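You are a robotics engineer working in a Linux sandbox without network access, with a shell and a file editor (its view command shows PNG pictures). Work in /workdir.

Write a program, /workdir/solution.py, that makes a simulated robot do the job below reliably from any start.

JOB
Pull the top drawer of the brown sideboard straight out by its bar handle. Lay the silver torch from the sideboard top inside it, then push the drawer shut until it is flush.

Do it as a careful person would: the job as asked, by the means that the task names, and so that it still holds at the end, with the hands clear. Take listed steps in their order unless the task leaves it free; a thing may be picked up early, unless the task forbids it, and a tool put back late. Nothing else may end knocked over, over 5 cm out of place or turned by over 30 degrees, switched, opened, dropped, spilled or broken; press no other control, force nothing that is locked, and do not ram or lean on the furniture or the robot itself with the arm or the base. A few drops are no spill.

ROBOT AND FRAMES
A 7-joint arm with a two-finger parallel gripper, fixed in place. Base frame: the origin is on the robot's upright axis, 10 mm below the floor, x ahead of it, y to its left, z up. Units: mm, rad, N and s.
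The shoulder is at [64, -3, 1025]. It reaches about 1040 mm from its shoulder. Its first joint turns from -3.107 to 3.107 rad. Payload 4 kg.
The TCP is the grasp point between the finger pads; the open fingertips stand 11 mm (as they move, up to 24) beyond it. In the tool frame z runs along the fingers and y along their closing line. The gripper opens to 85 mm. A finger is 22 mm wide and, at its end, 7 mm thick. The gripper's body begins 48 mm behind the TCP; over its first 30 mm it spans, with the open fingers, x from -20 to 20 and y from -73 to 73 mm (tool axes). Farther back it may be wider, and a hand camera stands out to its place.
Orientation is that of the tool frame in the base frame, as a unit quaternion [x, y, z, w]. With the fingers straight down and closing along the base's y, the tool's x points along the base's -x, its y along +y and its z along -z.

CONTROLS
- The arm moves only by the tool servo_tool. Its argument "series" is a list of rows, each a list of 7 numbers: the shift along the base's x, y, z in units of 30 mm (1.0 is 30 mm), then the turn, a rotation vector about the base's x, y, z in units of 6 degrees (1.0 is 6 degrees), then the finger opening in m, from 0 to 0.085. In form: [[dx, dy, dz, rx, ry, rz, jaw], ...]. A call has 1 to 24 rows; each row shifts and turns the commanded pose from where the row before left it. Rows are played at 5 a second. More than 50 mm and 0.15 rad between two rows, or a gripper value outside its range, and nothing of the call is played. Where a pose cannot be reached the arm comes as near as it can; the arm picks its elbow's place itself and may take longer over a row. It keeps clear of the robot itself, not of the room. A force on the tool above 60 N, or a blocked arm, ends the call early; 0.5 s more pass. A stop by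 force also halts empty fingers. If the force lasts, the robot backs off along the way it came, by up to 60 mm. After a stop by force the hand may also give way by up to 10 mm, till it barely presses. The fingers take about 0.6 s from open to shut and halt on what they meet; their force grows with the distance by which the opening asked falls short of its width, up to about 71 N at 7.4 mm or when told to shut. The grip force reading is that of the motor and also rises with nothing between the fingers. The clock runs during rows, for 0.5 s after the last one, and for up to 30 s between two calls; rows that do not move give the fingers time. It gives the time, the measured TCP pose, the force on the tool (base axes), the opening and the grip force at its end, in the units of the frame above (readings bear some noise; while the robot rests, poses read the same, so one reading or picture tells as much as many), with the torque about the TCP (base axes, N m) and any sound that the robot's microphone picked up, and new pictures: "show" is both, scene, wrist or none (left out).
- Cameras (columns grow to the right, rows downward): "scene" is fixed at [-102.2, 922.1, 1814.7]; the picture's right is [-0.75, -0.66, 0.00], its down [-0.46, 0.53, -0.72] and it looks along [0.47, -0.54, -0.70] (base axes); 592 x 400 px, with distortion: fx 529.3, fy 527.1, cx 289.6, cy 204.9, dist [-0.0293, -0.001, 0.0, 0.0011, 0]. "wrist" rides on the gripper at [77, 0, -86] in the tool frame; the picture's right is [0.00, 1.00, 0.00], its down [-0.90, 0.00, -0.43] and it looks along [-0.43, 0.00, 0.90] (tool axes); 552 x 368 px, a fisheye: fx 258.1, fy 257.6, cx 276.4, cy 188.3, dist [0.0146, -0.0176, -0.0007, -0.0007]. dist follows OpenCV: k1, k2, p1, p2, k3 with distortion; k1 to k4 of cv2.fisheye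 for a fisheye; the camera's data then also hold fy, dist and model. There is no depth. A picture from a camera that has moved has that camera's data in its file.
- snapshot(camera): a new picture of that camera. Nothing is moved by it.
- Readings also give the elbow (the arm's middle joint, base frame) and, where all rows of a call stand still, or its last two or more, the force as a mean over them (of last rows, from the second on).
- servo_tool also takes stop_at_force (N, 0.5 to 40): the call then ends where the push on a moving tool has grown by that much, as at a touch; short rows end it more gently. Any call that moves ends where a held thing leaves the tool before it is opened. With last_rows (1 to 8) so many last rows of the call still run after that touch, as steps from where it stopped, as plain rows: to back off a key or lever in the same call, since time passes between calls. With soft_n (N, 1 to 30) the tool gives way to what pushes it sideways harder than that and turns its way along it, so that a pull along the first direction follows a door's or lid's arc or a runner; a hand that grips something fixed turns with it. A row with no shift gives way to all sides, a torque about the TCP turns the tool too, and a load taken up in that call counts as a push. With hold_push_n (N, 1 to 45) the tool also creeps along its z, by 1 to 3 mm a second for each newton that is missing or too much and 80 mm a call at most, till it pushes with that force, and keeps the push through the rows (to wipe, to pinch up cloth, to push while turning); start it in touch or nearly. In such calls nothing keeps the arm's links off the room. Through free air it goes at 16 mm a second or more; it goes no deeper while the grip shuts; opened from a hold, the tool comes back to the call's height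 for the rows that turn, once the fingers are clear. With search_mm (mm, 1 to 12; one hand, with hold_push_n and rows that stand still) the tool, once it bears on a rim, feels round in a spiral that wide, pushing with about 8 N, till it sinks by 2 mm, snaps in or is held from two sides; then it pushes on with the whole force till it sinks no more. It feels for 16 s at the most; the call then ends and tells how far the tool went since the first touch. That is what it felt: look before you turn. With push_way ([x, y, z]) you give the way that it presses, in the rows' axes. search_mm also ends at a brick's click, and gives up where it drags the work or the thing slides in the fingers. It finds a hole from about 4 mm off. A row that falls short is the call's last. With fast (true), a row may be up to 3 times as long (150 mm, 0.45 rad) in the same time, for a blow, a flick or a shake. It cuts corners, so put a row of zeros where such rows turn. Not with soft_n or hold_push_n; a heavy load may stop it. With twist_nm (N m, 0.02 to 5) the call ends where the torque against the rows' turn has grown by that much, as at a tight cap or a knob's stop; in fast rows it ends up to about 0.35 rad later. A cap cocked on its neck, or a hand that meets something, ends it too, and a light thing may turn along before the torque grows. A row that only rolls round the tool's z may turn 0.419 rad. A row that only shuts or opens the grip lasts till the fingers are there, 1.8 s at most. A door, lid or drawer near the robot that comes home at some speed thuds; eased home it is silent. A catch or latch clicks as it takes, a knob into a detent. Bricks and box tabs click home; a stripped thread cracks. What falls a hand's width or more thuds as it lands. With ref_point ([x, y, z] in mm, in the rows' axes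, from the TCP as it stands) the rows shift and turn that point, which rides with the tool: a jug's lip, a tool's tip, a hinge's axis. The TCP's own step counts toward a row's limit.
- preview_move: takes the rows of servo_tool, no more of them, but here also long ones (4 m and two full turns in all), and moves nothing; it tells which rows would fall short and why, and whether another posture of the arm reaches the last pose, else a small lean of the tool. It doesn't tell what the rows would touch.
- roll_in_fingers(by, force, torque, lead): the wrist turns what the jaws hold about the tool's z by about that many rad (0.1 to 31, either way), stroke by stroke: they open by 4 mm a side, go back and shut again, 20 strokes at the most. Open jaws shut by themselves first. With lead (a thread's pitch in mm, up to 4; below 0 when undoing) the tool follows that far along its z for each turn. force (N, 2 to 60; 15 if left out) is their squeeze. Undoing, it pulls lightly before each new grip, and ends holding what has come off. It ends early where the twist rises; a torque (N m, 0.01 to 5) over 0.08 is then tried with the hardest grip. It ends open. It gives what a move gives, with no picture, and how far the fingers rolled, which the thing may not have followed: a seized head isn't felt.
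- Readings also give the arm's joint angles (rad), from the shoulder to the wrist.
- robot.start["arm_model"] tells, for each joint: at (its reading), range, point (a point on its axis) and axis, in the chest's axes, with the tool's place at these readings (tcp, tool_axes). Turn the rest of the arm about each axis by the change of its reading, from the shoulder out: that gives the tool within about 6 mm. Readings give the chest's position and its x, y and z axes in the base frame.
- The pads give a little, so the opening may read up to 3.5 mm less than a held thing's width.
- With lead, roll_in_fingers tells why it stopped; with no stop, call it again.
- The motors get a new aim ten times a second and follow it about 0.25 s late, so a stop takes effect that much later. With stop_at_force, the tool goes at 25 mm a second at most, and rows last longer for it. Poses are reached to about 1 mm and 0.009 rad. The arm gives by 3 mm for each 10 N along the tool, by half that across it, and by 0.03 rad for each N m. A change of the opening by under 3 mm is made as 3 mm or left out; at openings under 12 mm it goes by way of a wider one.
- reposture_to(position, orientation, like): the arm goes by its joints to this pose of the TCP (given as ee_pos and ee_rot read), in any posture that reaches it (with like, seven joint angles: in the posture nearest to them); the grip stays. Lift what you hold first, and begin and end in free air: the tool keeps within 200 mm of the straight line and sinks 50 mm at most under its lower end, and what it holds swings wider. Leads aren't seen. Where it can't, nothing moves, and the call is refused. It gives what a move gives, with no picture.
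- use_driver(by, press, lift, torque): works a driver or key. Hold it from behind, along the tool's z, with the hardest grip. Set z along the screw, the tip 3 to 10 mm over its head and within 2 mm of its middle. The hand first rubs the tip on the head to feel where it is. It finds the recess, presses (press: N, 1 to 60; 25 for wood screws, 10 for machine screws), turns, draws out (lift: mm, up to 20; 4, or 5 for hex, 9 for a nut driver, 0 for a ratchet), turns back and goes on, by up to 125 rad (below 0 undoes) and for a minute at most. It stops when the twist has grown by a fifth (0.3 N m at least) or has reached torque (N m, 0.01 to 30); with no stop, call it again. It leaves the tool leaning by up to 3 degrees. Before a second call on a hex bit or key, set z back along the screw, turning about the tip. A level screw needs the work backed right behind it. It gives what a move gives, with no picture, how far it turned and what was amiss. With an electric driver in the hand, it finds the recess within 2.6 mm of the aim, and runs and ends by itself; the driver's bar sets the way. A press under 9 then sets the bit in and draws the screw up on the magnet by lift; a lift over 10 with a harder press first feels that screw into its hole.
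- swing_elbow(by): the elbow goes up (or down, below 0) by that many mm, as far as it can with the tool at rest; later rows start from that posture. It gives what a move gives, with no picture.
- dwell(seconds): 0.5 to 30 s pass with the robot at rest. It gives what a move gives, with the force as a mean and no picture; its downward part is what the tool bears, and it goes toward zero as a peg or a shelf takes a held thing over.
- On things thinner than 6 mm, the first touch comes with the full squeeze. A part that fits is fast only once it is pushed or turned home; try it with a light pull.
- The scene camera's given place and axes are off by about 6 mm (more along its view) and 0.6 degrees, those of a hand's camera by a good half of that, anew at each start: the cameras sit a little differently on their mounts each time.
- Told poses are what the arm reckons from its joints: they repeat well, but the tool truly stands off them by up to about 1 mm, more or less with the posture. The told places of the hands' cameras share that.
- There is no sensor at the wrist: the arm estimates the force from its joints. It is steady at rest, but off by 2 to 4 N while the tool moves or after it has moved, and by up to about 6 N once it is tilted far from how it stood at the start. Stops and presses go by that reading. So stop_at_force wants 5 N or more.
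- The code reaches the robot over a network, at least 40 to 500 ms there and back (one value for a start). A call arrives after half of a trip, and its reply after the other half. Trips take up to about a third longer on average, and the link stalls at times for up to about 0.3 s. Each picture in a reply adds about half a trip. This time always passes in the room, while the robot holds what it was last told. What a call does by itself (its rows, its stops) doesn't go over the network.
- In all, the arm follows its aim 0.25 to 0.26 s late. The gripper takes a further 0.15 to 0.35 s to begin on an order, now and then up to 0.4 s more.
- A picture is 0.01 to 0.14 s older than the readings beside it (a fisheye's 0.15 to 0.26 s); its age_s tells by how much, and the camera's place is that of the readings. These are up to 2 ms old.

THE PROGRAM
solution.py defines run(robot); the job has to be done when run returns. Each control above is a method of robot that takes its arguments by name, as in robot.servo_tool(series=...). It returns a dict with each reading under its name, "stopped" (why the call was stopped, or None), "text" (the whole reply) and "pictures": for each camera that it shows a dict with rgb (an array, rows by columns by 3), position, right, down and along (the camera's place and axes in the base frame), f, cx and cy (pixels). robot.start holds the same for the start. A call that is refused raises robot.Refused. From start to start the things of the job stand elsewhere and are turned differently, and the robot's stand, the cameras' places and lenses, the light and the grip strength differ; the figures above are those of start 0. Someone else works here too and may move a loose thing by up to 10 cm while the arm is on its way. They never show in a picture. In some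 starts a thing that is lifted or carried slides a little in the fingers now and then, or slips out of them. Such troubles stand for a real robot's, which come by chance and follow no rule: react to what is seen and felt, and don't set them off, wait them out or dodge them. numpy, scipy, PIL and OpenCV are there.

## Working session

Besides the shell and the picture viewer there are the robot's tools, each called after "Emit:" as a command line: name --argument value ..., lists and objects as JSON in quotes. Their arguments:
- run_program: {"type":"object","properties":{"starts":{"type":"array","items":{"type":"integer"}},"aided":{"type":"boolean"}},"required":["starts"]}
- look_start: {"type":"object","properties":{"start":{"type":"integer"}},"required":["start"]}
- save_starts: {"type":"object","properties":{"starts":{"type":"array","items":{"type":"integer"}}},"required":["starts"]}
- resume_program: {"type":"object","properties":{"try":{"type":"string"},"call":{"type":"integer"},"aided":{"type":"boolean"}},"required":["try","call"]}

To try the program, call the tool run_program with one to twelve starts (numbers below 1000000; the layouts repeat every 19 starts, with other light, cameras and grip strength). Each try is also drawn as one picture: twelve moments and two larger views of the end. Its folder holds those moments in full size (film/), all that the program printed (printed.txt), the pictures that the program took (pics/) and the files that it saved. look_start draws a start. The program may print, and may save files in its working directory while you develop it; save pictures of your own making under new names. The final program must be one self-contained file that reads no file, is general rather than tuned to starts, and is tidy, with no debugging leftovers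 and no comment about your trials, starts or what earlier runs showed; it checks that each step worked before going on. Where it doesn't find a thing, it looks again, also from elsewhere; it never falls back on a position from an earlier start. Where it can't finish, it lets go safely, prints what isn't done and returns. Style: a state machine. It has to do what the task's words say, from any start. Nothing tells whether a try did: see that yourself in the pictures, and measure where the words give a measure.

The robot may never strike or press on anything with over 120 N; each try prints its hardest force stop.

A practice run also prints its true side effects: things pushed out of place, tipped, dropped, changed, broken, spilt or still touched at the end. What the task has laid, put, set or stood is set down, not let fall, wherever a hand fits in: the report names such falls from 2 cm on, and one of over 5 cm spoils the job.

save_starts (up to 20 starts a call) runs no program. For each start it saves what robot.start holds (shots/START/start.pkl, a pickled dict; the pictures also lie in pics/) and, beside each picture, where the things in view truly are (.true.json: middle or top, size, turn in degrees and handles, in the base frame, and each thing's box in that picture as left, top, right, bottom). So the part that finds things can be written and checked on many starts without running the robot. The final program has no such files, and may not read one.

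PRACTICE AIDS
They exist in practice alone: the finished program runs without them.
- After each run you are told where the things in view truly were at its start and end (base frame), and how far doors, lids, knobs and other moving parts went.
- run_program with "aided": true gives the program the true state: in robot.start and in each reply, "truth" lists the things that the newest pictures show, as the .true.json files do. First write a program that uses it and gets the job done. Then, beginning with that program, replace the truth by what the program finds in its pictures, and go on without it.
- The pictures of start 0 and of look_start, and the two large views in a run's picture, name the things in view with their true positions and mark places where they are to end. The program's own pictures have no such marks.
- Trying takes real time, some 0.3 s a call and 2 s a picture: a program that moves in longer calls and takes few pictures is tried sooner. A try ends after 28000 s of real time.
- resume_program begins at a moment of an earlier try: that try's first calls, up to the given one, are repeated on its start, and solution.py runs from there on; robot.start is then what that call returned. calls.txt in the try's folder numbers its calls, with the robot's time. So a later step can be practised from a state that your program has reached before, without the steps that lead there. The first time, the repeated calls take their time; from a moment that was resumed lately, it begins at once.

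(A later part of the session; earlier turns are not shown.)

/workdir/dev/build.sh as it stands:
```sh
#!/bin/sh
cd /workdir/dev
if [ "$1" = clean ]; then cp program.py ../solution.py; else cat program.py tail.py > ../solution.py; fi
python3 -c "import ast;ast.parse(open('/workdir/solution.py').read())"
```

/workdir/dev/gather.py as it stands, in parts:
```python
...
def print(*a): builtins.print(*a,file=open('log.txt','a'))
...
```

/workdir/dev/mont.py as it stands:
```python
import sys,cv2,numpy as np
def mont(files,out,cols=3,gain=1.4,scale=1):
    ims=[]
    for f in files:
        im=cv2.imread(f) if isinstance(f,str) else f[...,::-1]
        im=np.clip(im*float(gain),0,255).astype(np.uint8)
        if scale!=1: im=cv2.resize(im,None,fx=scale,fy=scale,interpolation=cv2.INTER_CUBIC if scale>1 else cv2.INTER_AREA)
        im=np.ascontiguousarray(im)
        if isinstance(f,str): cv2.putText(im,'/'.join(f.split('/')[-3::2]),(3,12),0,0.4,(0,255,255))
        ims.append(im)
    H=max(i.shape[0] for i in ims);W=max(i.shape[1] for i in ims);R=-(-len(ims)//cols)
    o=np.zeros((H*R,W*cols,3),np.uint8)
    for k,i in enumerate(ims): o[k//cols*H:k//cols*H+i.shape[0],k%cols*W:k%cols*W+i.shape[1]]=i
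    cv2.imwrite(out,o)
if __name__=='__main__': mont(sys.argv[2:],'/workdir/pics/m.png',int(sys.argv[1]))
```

Emit:
run_program --starts '[2015,2017,2011]'

```text
start 2015: the program ran to its end; ended at 241 s after 121 calls; force stops 0; side effects: none; picture: runs/021_start2015/film.png
truly, at the start (base frame, mm): top sideboard drawer middle [725.0, 574.0, 623.0], slid to 0.0 (shut 0.0, open 308.0); torch middle [861.0, 156.0, 814.0], turned -94.0 degrees
truly, at the end (base frame, mm): top sideboard drawer middle [725.0, 574.0, 623.0], slid to 0.0 (shut 0.0, open 308.0); tumbler middle [711.0, 451.0, 838.0], turned -84.0 degrees; water bottle middle [745.0, 596.0, 898.0], turned -84.0 degrees; lid middle [745.0, 596.0, 1002.0], turned -84.0 degrees
truly, parts that move: top sideboard drawer slides from 0 (shut) to 308 (open) mm: 0 at the start, 0 to 295 on the way, 0 at the end; middle sideboard drawer slides from 0 (shut) to 308 (open) mm: 0 at the start, 0 to 0 on the way, 0 at the end; left sideboard door turns from 0 (shut) to 108 (open) degrees: 0 at the start, 0 to 0 on the way, 0 at the end
Done: the torch lies in the top drawer, which is shut.
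fi_d me_b pu_d lo_i fi_t gr_t ba_o fi_t gr_t ca_t la_t rer pu_b ba_o fi_t gr_t ca_t la_t ch_d pu_d

start 2017: the program ran to its end; ended at 218 s after 114 calls; force stops 0; side effects: none; picture: runs/021_start2017/film.png
truly, at the start (base frame, mm): top sideboard drawer middle [749.0, 499.0, 639.0], slid to 0.0 (shut 0.0, open 308.0); torch middle [792.0, -11.0, 831.0], turned 102.0 degrees; usb stick middle [685.0, 195.0, 817.0], turned -19.0 degrees; pen middle [697.0, 75.0, 813.0], turned -59.0 degrees; paper cup middle [774.0, 276.0, 865.0], turned -89.0 degrees; tumbler middle [723.0, 379.0, 854.0], turned -89.0 degrees
truly, at the end (base frame, mm): top sideboard drawer middle [749.0, 499.0, 639.0], slid to -0.0 (shut 0.0, open 308.0); tumbler middle [723.0, 379.0, 854.0], turned -89.0 degrees; water bottle middle [770.0, 519.0, 915.0], turned -89.0 degrees; usb stick middle [685.0, 195.0, 817.0], turned -19.0 degrees; lid middle [770.0, 519.0, 1018.0], turned -89.0 degrees
truly, parts that move: top sideboard drawer slides from 0 (shut) to 308 (open) mm: 0 at the start, 0 to 293.5 on the way, -0 at the end; middle sideboard drawer slides from 0 (shut) to 308 (open) mm: 0 at the start, 0 to 0 on the way, 0 at the end; left sideboard door turns from 0 (shut) to 108 (open) degrees: 0 at the start, 0 to 0 on the way, 0 at the end
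Done: the torch lies in the top drawer, which is shut.
fi_d me_b pu_d lo_i fi_t gr_t ca_t la_t rer pu_b ba_o fi_t gr_t ca_t la_t ch_d pu_d

start 2011: the program ran to its end; ended at 214 s after 110 calls; force stops 0; side effects: none; picture: runs/021_start2011/film.png
truly, at the start (base frame, mm): top sideboard drawer middle [684.0, 557.0, 623.0], slid to 0.0 (shut 0.0, open 308.0); torch middle [824.0, 178.0, 814.0], turned 0.0 degrees
truly, at the end (base frame, mm): top sideboard drawer middle [684.0, 557.0, 623.0], slid to 0.1 (shut 0.0, open 308.0); tumbler middle [667.0, 435.0, 838.0], turned -85.0 degrees; water bottle middle [704.0, 579.0, 898.0], turned -85.0 degrees; lid middle [704.0, 579.0, 1002.0], turned -85.0 degrees
truly, parts that move: top sideboard drawer slides from 0 (shut) to 308 (open) mm: 0 at the start, 0 to 295 on the way, 0.1 at the end; middle sideboard drawer slides from 0 (shut) to 308 (open) mm: 0 at the start, 0 to 0 on the way, 0 at the end; left sideboard door turns from 0 (shut) to 108 (open) degrees: 0 at the start, 0 to 0 on the way, 0 at the end
Done: the torch lies in the top drawer, which is shut.
fi_d me_b pu_d lo_i fi_t gr_t ca_t la_t rer pu_b ba_o fi_t gr_t ca_t la_t ch_d pu_d
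```

```bash
cd /workdir/dev && python3 summ.py 021 | cut -c1-260; ./build.sh clean && cmp program.py ../solution.py && echo "clean build" && wc -l ../solution.py && grep -nE "_fail_once|_Spy|pickle|open\(|truth|debug|TODO" ../solution.py; grep -n "print(" ../solution.py; awk 'length>120' ../solution.py | wc -l; sed -n '/def over_drawer/,/def check_drawer/p' ../solution.py; ls ../runs | tail -5
```

```text
021_start2011 j1 1.7 j6 1.5 j2 0.3 j3 0.7 j7 2.4 o293.4 s0.92 s0.99 G1,8,12,0,0 L-20,-20 P s0.95 s0.99 G1,4,12,0,0 L-20,-20 P dz1/g29.6 c0.91 o293.4 o-0.71
021_start2015 j1 1.6 j6 1.5 j2 0.3 j3 0.7 j7 2.4 o294.4 s0.91 s0.94 G1,20,-6,0,0 s0.81 s0.96 G1,24,0,0,0 L-20,0 P s0.81 s0.94 G1,24,0,-12,0 L-40,0 P dz1/g28.7 c0.92 o294.1 o-0.30
021_start2017 j1 1.6 j6 1.7 j2 0.4 j3 0.7 j7 2.3 o292.3 s0.91 s0.95 G1,-12,0,0,0 L-20,20 P s0.91 s0.97 G1,-12,0,0,0 L-20,20 P dz1/g28.9 c0.93 o291.5 o-0.50
clean build
877 ../solution.py
573:            print("Done: the torch lies in the top drawer, which is shut.")
576:            print(f"Stopped ({trouble}). Not done: {', '.join(self.STEPS[self.steps_done:])}.")
795:        print(f"The torch slipped out of the fingers over the {'drawer' if self.over_drawer() else 'top'}.")
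0
    def over_drawer(self):
        return self.arm.position[0] < TOP_X[0]

    def back_off(self):
        """Take the empty hand up and away, to look for the torch afresh."""
        arm, over_drawer = self.arm, self.over_drawer()
        if arm.jaw == 0:
            arm.grip(TORCH_JAW)
        way_up = Z if over_drawer else arm.axes[:, 2] / arm.axes[2, 2]
        arm.shift(max(CARRY_Z - 20 - arm.position[2], 0) * way_up, step=25)
        arm.travel(np.array([min(arm.position[0], 0), arm.position[1], CARRY_Z + 60]), arm.axes)
        return self.check_drawer if over_drawer else self.find_torch

    def still_held(self):
        """Feel that the torch is in the fingers; where it is seen to have slid, plan its laying anew."""
        arm = self.arm
        view = arm.look(in_tool_frame=True)
        if not arm.holds(BARREL):
            return False
        _, as_before = fit_torch([view], self.held, (1.5, 1.5, 1.5, 0.015, 0.02), 0.15)
        pose, score = fit_torch([view], self.held, (7, 1.5, 3, 0.015, 0.12), 0.15)
        if score > max(0.7, as_before + 0.3):
            self.held, self.place = pose, None
        if self.place is None:
            self.place = plan_laying(arm.frame, self.held, arm.position, arm.axes, self.drawer_obstacles, self.opening)
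        return True

    def route(self):
        """Waypoints from the torch's place to the drawer, along the top's front strip, never over the floor."""
        start = np.clip(self.pick[0][1], TOP_Y[0] + EDGE_MARGIN, TOP_Y[1] - EDGE_MARGIN)
        corner = np.clip(start, -170, 170)
        return np.array([[80, start, CARRY_Z], [60, corner, CARRY_Z], [-70, 0.4 * corner, CARRY_Z]])

    def carry_torch(self):
        """Carry the torch over the drawer, turning it on the way as it is to lie."""
        arm = self.arm
        for leg, waypoint in enumerate(self.route()):
            if not (self.still_held() and arm.travel(waypoint, self.place[1] if leg else arm.axes, step=25)):
                return self.recover
        return self.lay_torch

    def recover(self):
        """After a failed move with the torch: put it back, or go and look for it if it has slipped out."""
        if self.arm.holds(BARREL):
            return self.put_back
        print(f"The torch slipped out of the fingers over the {'drawer' if self.over_drawer() else 'top'}.")
        return self.back_off

    def put_back(self):
        """Set the torch down again where it was taken up, to grasp it anew."""
        arm, (position, axes) = self.arm, self.pick
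        arm.shift(max(CARRY_Z - 40 - arm.position[2], 0) * Z, step=20)
        start, corner, _ = self.route()
        if self.over_drawer():
            arm.travel(corner, arm.axes, step=25)
        arm.travel(start, axes, step=25)
        arm.move(position - HOVER * axes[:, 2], axes, step=25)
        arm.move(position - 40 * axes[:, 2], axes, step=10)
        self.set_down(position, -axes[:, 2])
        arm.grip(TORCH_JAW)
        arm.shift(-HOVER * axes[:, 2], step=20)
        return self.back_off

    # ---- laying it in and shutting the drawer

    def lay_torch(self):
        """Lower the torch in stages till the floor bears it, and let go."""
        arm = self.arm
        for height in (ENTRY_HEIGHT, 110, 35):
            if not self.still_held():
                return self.recover
            position, axes = self.place
            lined_up = height == ENTRY_HEIGHT or arm.move(np.r_[position[:2], arm.position[2]], axes, step=15)
            if not (lined_up and arm.move(position + height * Z, axes, step=20)):
                return self.recover
        if not self.set_down(position, Z):
            return self.recover
        arm.grip(RELEASE_JAW)
        arm.shift(30 * Z, step=10)
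        arm.shift((position[2] + ENTRY_HEIGHT - arm.position[2]) * Z, step=30)
        return self.check_drawer

    def set_down(self, position, way_up):
        """Feel down to the ground; a torch that meets it with one end is pressed level.  Returns whether it is."""
        arm = self.arm
        for force, slack in ((12, 8), (22, 8), (22, 12), (22, 16)):
            arm.shift(position - 25 * way_up - arm.position, step=3, stop_at_force=force)
            if not arm.holds(BARREL):
                break
            if arm.position[2] < position[2] + slack:
                return True
        return False

    def check_drawer(self):
020_start2017
020_start2018
021_start2011
021_start2015
021_start2017
```

Emit:
run_program --starts '[3002,3003,3004,3005,3006,3007,3008,3009,3010]'

```text
start 3002: the program ran to its end; ended at 141 s after 82 calls; force stops 0; side effects: none; picture: runs/022_start3002/film.png
truly, at the start (base frame, mm): top sideboard drawer middle [790.0, 440.0, 640.0], slid to 0.0 (shut 0.0, open 308.0); torch middle [841.0, 97.0, 832.0], turned -7.0 degrees; usb stick middle [712.0, 131.0, 814.0], turned -22.0 degrees; paper cup middle [805.0, 208.0, 866.0], turned -92.0 degrees; tumbler middle [758.0, 321.0, 856.0], turned -92.0 degrees; pen middle [718.0, 11.0, 815.0], turned -62.0 degrees; lid middle [813.0, 460.0, 1020.0], turned -92.0 degrees
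truly, at the end (base frame, mm): top sideboard drawer middle [790.0, 440.0, 640.0], slid to 0.0 (shut 0.0, open 308.0); tumbler middle [758.0, 321.0, 856.0], turned -92.0 degrees; water bottle middle [813.0, 460.0, 916.0], turned -92.0 degrees; usb stick middle [712.0, 131.0, 814.0], turned -22.0 degrees; lid middle [813.0, 460.0, 1020.0], turned -92.0 degrees
truly, parts that move: top sideboard drawer slides from 0 (shut) to 308 (open) mm: 0 at the start, 0 to 295 on the way, 0 at the end; middle sideboard drawer slides from 0 (shut) to 308 (open) mm: 0 at the start, 0 to 0 on the way, 0 at the end; right sideboard door turns from 0 (shut) to 108 (open) degrees: 0 at the start, 0 to 0 on the way, 0 at the end
The torch slipped out of the fingers over the drawer.
Done: the torch lies in the top drawer, which is shut.

start 3003: the program ran to its end; ended at 144 s after 74 calls; force stops 0; side effects: none; picture: runs/022_start3003/film.png
truly, at the start (base frame, mm): top sideboard drawer middle [725.0, 574.0, 623.0], slid to 0.0 (shut 0.0, open 308.0); torch middle [861.0, 156.0, 814.0], turned -94.0 degrees
truly, at the end (base frame, mm): top sideboard drawer middle [725.0, 574.0, 623.0], slid to 0.0 (shut 0.0, open 308.0); tumbler middle [711.0, 451.0, 838.0], turned -84.0 degrees; water bottle middle [745.0, 596.0, 898.0], turned -84.0 degrees; lid middle [745.0, 596.0, 1002.0], turned -84.0 degrees
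truly, parts that move: top sideboard drawer slides from 0 (shut) to 308 (open) mm: 0 at the start, 0 to 291.8 on the way, 0 at the end; middle sideboard drawer slides from 0 (shut) to 308 (open) mm: 0 at the start, 0 to 0 on the way, 0 at the end; left sideboard door turns from 0 (shut) to 108 (open) degrees: 0 at the start, 0 to 0 on the way, 0 at the end
Done: the torch lies in the top drawer, which is shut.

start 3004: the program ran to its end; ended at 198 s after 114 calls; force stops 0; side effects: pen was pushed out of place; usb stick was pushed out of place; picture: runs/022_start3004/film.png
truly, at the start (base frame, mm): top sideboard drawer middle [784.0, 393.0, 623.0], slid to 0.0 (shut 0.0, open 308.0); torch middle [803.0, 35.0, 815.0], turned -12.0 degrees; pen middle [673.0, -40.0, 797.0], turned -67.0 degrees; usb stick middle [678.0, 81.0, 797.0], turned -27.0 degrees
truly, at the end (base frame, mm): top sideboard drawer middle [784.0, 393.0, 623.0], slid to 0.0 (shut 0.0, open 308.0); tumbler middle [742.0, 278.0, 838.0], turned -97.0 degrees; water bottle middle [808.0, 410.0, 899.0], turned -97.0 degrees; lid middle [808.0, 410.0, 1002.0], turned -97.0 degrees
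truly, parts that move: top sideboard drawer slides from 0 (shut) to 308 (open) mm: 0 at the start, 0 to 295.6 on the way, 0 at the end; middle sideboard drawer slides from 0 (shut) to 308 (open) mm: 0 at the start, 0 to 0 on the way, 0 at the end; right sideboard door turns from 0 (shut) to 108 (open) degrees: 0 at the start, 0 to 0 on the way, 0 at the end; left sideboard door turns from 0 (shut) to 108 (open) degrees: 0 at the start, 0 to 0 on the way, 0 at the end
The torch slipped out of the fingers over the top.
The torch slipped out of the fingers over the top.
Done: the torch lies in the top drawer, which is shut.

start 3005: the program ran to its end; ended at 140 s after 75 calls; force stops 0; side effects: none; picture: runs/022_start3005/film.png
truly, at the start (base frame, mm): top sideboard drawer middle [749.0, 499.0, 639.0], slid to 0.0 (shut 0.0, open 308.0); torch middle [792.0, -11.0, 831.0], turned 102.0 degrees
truly, at the end (base frame, mm): top sideboard drawer middle [749.0, 499.0, 639.0], slid to -0.0 (shut 0.0, open 308.0); tumbler middle [723.0, 379.0, 854.0], turned -89.0 degrees; water bottle middle [770.0, 519.0, 915.0], turned -89.0 degrees; usb stick middle [685.0, 195.0, 817.0], turned -19.0 degrees; lid middle [770.0, 519.0, 1018.0], turned -89.0 degrees
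truly, parts that move: top sideboard drawer slides from 0 (shut) to 308 (open) mm: 0 at the start, 0 to 295.6 on the way, -0 at the end; middle sideboard drawer slides from 0 (shut) to 308 (open) mm: 0 at the start, 0 to 0 on the way, 0 at the end; left sideboard door turns from 0 (shut) to 108 (open) degrees: 0 at the start, 0 to 0 on the way, 0 at the end
Done: the torch lies in the top drawer, which is shut.

start 3006: the program ran to its end; ended at 153 s after 85 calls; force stops 0; side effects: none; picture: runs/022_start3006/film.png
truly, at the start (base frame, mm): top sideboard drawer middle [801.0, 427.0, 632.0], slid to 0.0 (shut 0.0, open 308.0); torch middle [772.0, -7.0, 824.0], turned -81.0 degrees
truly, at the end (base frame, mm): top sideboard drawer middle [800.0, 427.0, 632.0], slid to 0.2 (shut 0.0, open 308.0); tumbler middle [763.0, 309.0, 847.0], turned -94.0 degrees; water bottle middle [824.0, 445.0, 908.0], turned -94.0 degrees; usb stick middle [657.0, 77.0, 806.0], turned -24.0 degrees; lid middle [824.0, 445.0, 1011.0], turned -94.0 degrees; paper cup middle [753.0, 149.0, 858.0], turned -94.0 degrees
truly, parts that move: top sideboard drawer slides from 0 (shut) to 308 (open) mm: 0 at the start, 0 to 294.6 on the way, 0.2 at the end; middle sideboard drawer slides from 0 (shut) to 308 (open) mm: 0 at the start, 0 to 0 on the way, 0 at the end; right sideboard door turns from 0 (shut) to 108 (open) degrees: 0 at the start, 0 to 0 on the way, 0 at the end; left sideboard door turns from 0 (shut) to 108 (open) degrees: 0 at the start, 0 to 0 on the way, 0 at the end
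Done: the torch lies in the top drawer, which is shut.

start 3007: the program ran to its end; ended at 179 s after 87 calls; force stops 0; side effects: none; picture: runs/022_start3007/film.png
truly, at the start (base frame, mm): top sideboard drawer middle [771.0, 472.0, 621.0], slid to 0.0 (shut 0.0, open 308.0); torch middle [848.0, 1.0, 813.0], turned 83.0 degrees; usb stick middle [717.0, 143.0, 795.0], turned -18.0 degrees; tumbler middle [748.0, 351.0, 836.0], turned -88.0 degrees; pen middle [732.0, 23.0, 795.0], turned -58.0 degrees; paper cup middle [804.0, 227.0, 847.0], turned -88.0 degrees
truly, at the end (base frame, mm): top sideboard drawer middle [771.0, 472.0, 621.0], slid to 0.0 (shut 0.0, open 308.0); tumbler middle [748.0, 351.0, 836.0], turned -88.0 degrees; water bottle middle [792.0, 493.0, 897.0], turned -88.0 degrees; usb stick middle [717.0, 143.0, 795.0], turned -18.0 degrees; lid middle [792.0, 493.0, 1000.0], turned -88.0 degrees
truly, parts that move: top sideboard drawer slides from 0 (shut) to 308 (open) mm: 0 at the start, 0 to 293.1 on the way, 0 at the end; middle sideboard drawer slides from 0 (shut) to 308 (open) mm: 0 at the start, 0 to 0 on the way, 0 at the end; right sideboard door turns from 0 (shut) to 108 (open) degrees: 0 at the start, 0 to 0 on the way, 0 at the end; left sideboard door turns from 0 (shut) to 108 (open) degrees: 0 at the start, 0 to 0 on the way, 0 at the end
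Done: the torch lies in the top drawer, which is shut.

start 3008: the program ran to its end; ended at 131 s after 73 calls; force stops 0; side effects: none; picture: runs/022_start3008/film.png
truly, at the start (base frame, mm): top sideboard drawer middle [716.0, 492.0, 622.0], slid to 0.0 (shut 0.0, open 308.0); torch middle [797.0, 62.0, 814.0], turned -2.0 degrees
truly, at the end (base frame, mm): top sideboard drawer middle [716.0, 492.0, 622.0], slid to 0.0 (shut 0.0, open 308.0); tumbler middle [693.0, 371.0, 838.0], turned -87.0 degrees; water bottle middle [737.0, 513.0, 898.0], turned -87.0 degrees; lid middle [737.0, 513.0, 1002.0], turned -87.0 degrees
truly, parts that move: top sideboard drawer slides from 0 (shut) to 308 (open) mm: 0 at the start, 0 to 294.1 on the way, 0 at the end; middle sideboard drawer slides from 0 (shut) to 308 (open) mm: 0 at the start, 0 to 0 on the way, 0 at the end; right sideboard door turns from 0 (shut) to 108 (open) degrees: 0 at the start, 0 to 0 on the way, 0 at the end; left sideboard door turns from 0 (shut) to 108 (open) degrees: 0 at the start, 0 to 0 on the way, 0 at the end
Done: the torch lies in the top drawer, which is shut.

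start 3009: the program ran to its end; ended at 166 s after 76 calls; force stops 0; side effects: none; picture: runs/022_start3009/film.png
truly, at the start (base frame, mm): top sideboard drawer middle [641.0, 601.0, 638.0], slid to 0.0 (shut 0.0, open 308.0); torch middle [574.0, 132.0, 830.0], turned 94.0 degrees; pen middle [663.0, 121.0, 812.0], turned -54.0 degrees; usb stick middle [640.0, 239.0, 812.0], turned -14.0 degrees; paper cup middle [721.0, 328.0, 864.0], turned -84.0 degrees
truly, at the end (base frame, mm): top sideboard drawer middle [641.0, 601.0, 638.0], slid to -0.0 (shut 0.0, open 308.0); tumbler middle [625.0, 479.0, 853.0], turned -84.0 degrees; water bottle middle [660.0, 623.0, 914.0], turned -84.0 degrees; lid middle [660.0, 623.0, 1017.0], turned -84.0 degrees
truly, parts that move: top sideboard drawer slides from 0 (shut) to 308 (open) mm: 0 at the start, 0 to 292.4 on the way, -0 at the end; middle sideboard drawer slides from 0 (shut) to 308 (open) mm: 0 at the start, 0 to 0 on the way, 0 at the end; right sideboard door turns from 0 (shut) to 108 (open) degrees: 0 at the start, 0 to 0 on the way, 0 at the end; left sideboard door turns from 0 (shut) to 108 (open) degrees: 0 at the start, 0 to 0 on the way, 0 at the end
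Done: the torch lies in the top drawer, which is shut.

start 3010: the program ran to its end; ended at 139 s after 73 calls; force stops 0; side effects: none; picture: runs/022_start3010/film.png
truly, at the start (base frame, mm): top sideboard drawer middle [772.0, 403.0, 623.0], slid to 0.0 (shut 0.0, open 308.0); torch middle [805.0, -44.0, 815.0], turned -9.0 degrees; tumbler middle [736.0, 286.0, 838.0], turned -94.0 degrees; lid middle [795.0, 422.0, 1002.0], turned -94.0 degrees; paper cup middle [772.0, 69.0, 849.0], turned -94.0 degrees; usb stick middle [677.0, -5.0, 797.0], turned -24.0 degrees; water bottle middle [795.0, 422.0, 899.0], turned -94.0 degrees
truly, at the end (base frame, mm): top sideboard drawer middle [772.0, 403.0, 623.0], slid to 0.0 (shut 0.0, open 308.0); tumbler middle [736.0, 286.0, 838.0], turned -94.0 degrees; water bottle middle [795.0, 422.0, 899.0], turned -94.0 degrees; lid middle [795.0, 422.0, 1002.0], turned -94.0 degrees
truly, parts that move: top sideboard drawer slides from 0 (shut) to 308 (open) mm: 0 at the start, 0 to 293.7 on the way, 0 at the end; middle sideboard drawer slides from 0 (shut) to 308 (open) mm: 0 at the start, 0 to 0 on the way, 0 at the end; right sideboard door turns from 0 (shut) to 108 (open) degrees: 0 at the start, 0 to 0 on the way, 0 at the end; left sideboard door turns from 0 (shut) to 108 (open) degrees: 0 at the start, 0 to 0 on the way, 0 at the end
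Done: the torch lies in the top drawer, which is shut.
```

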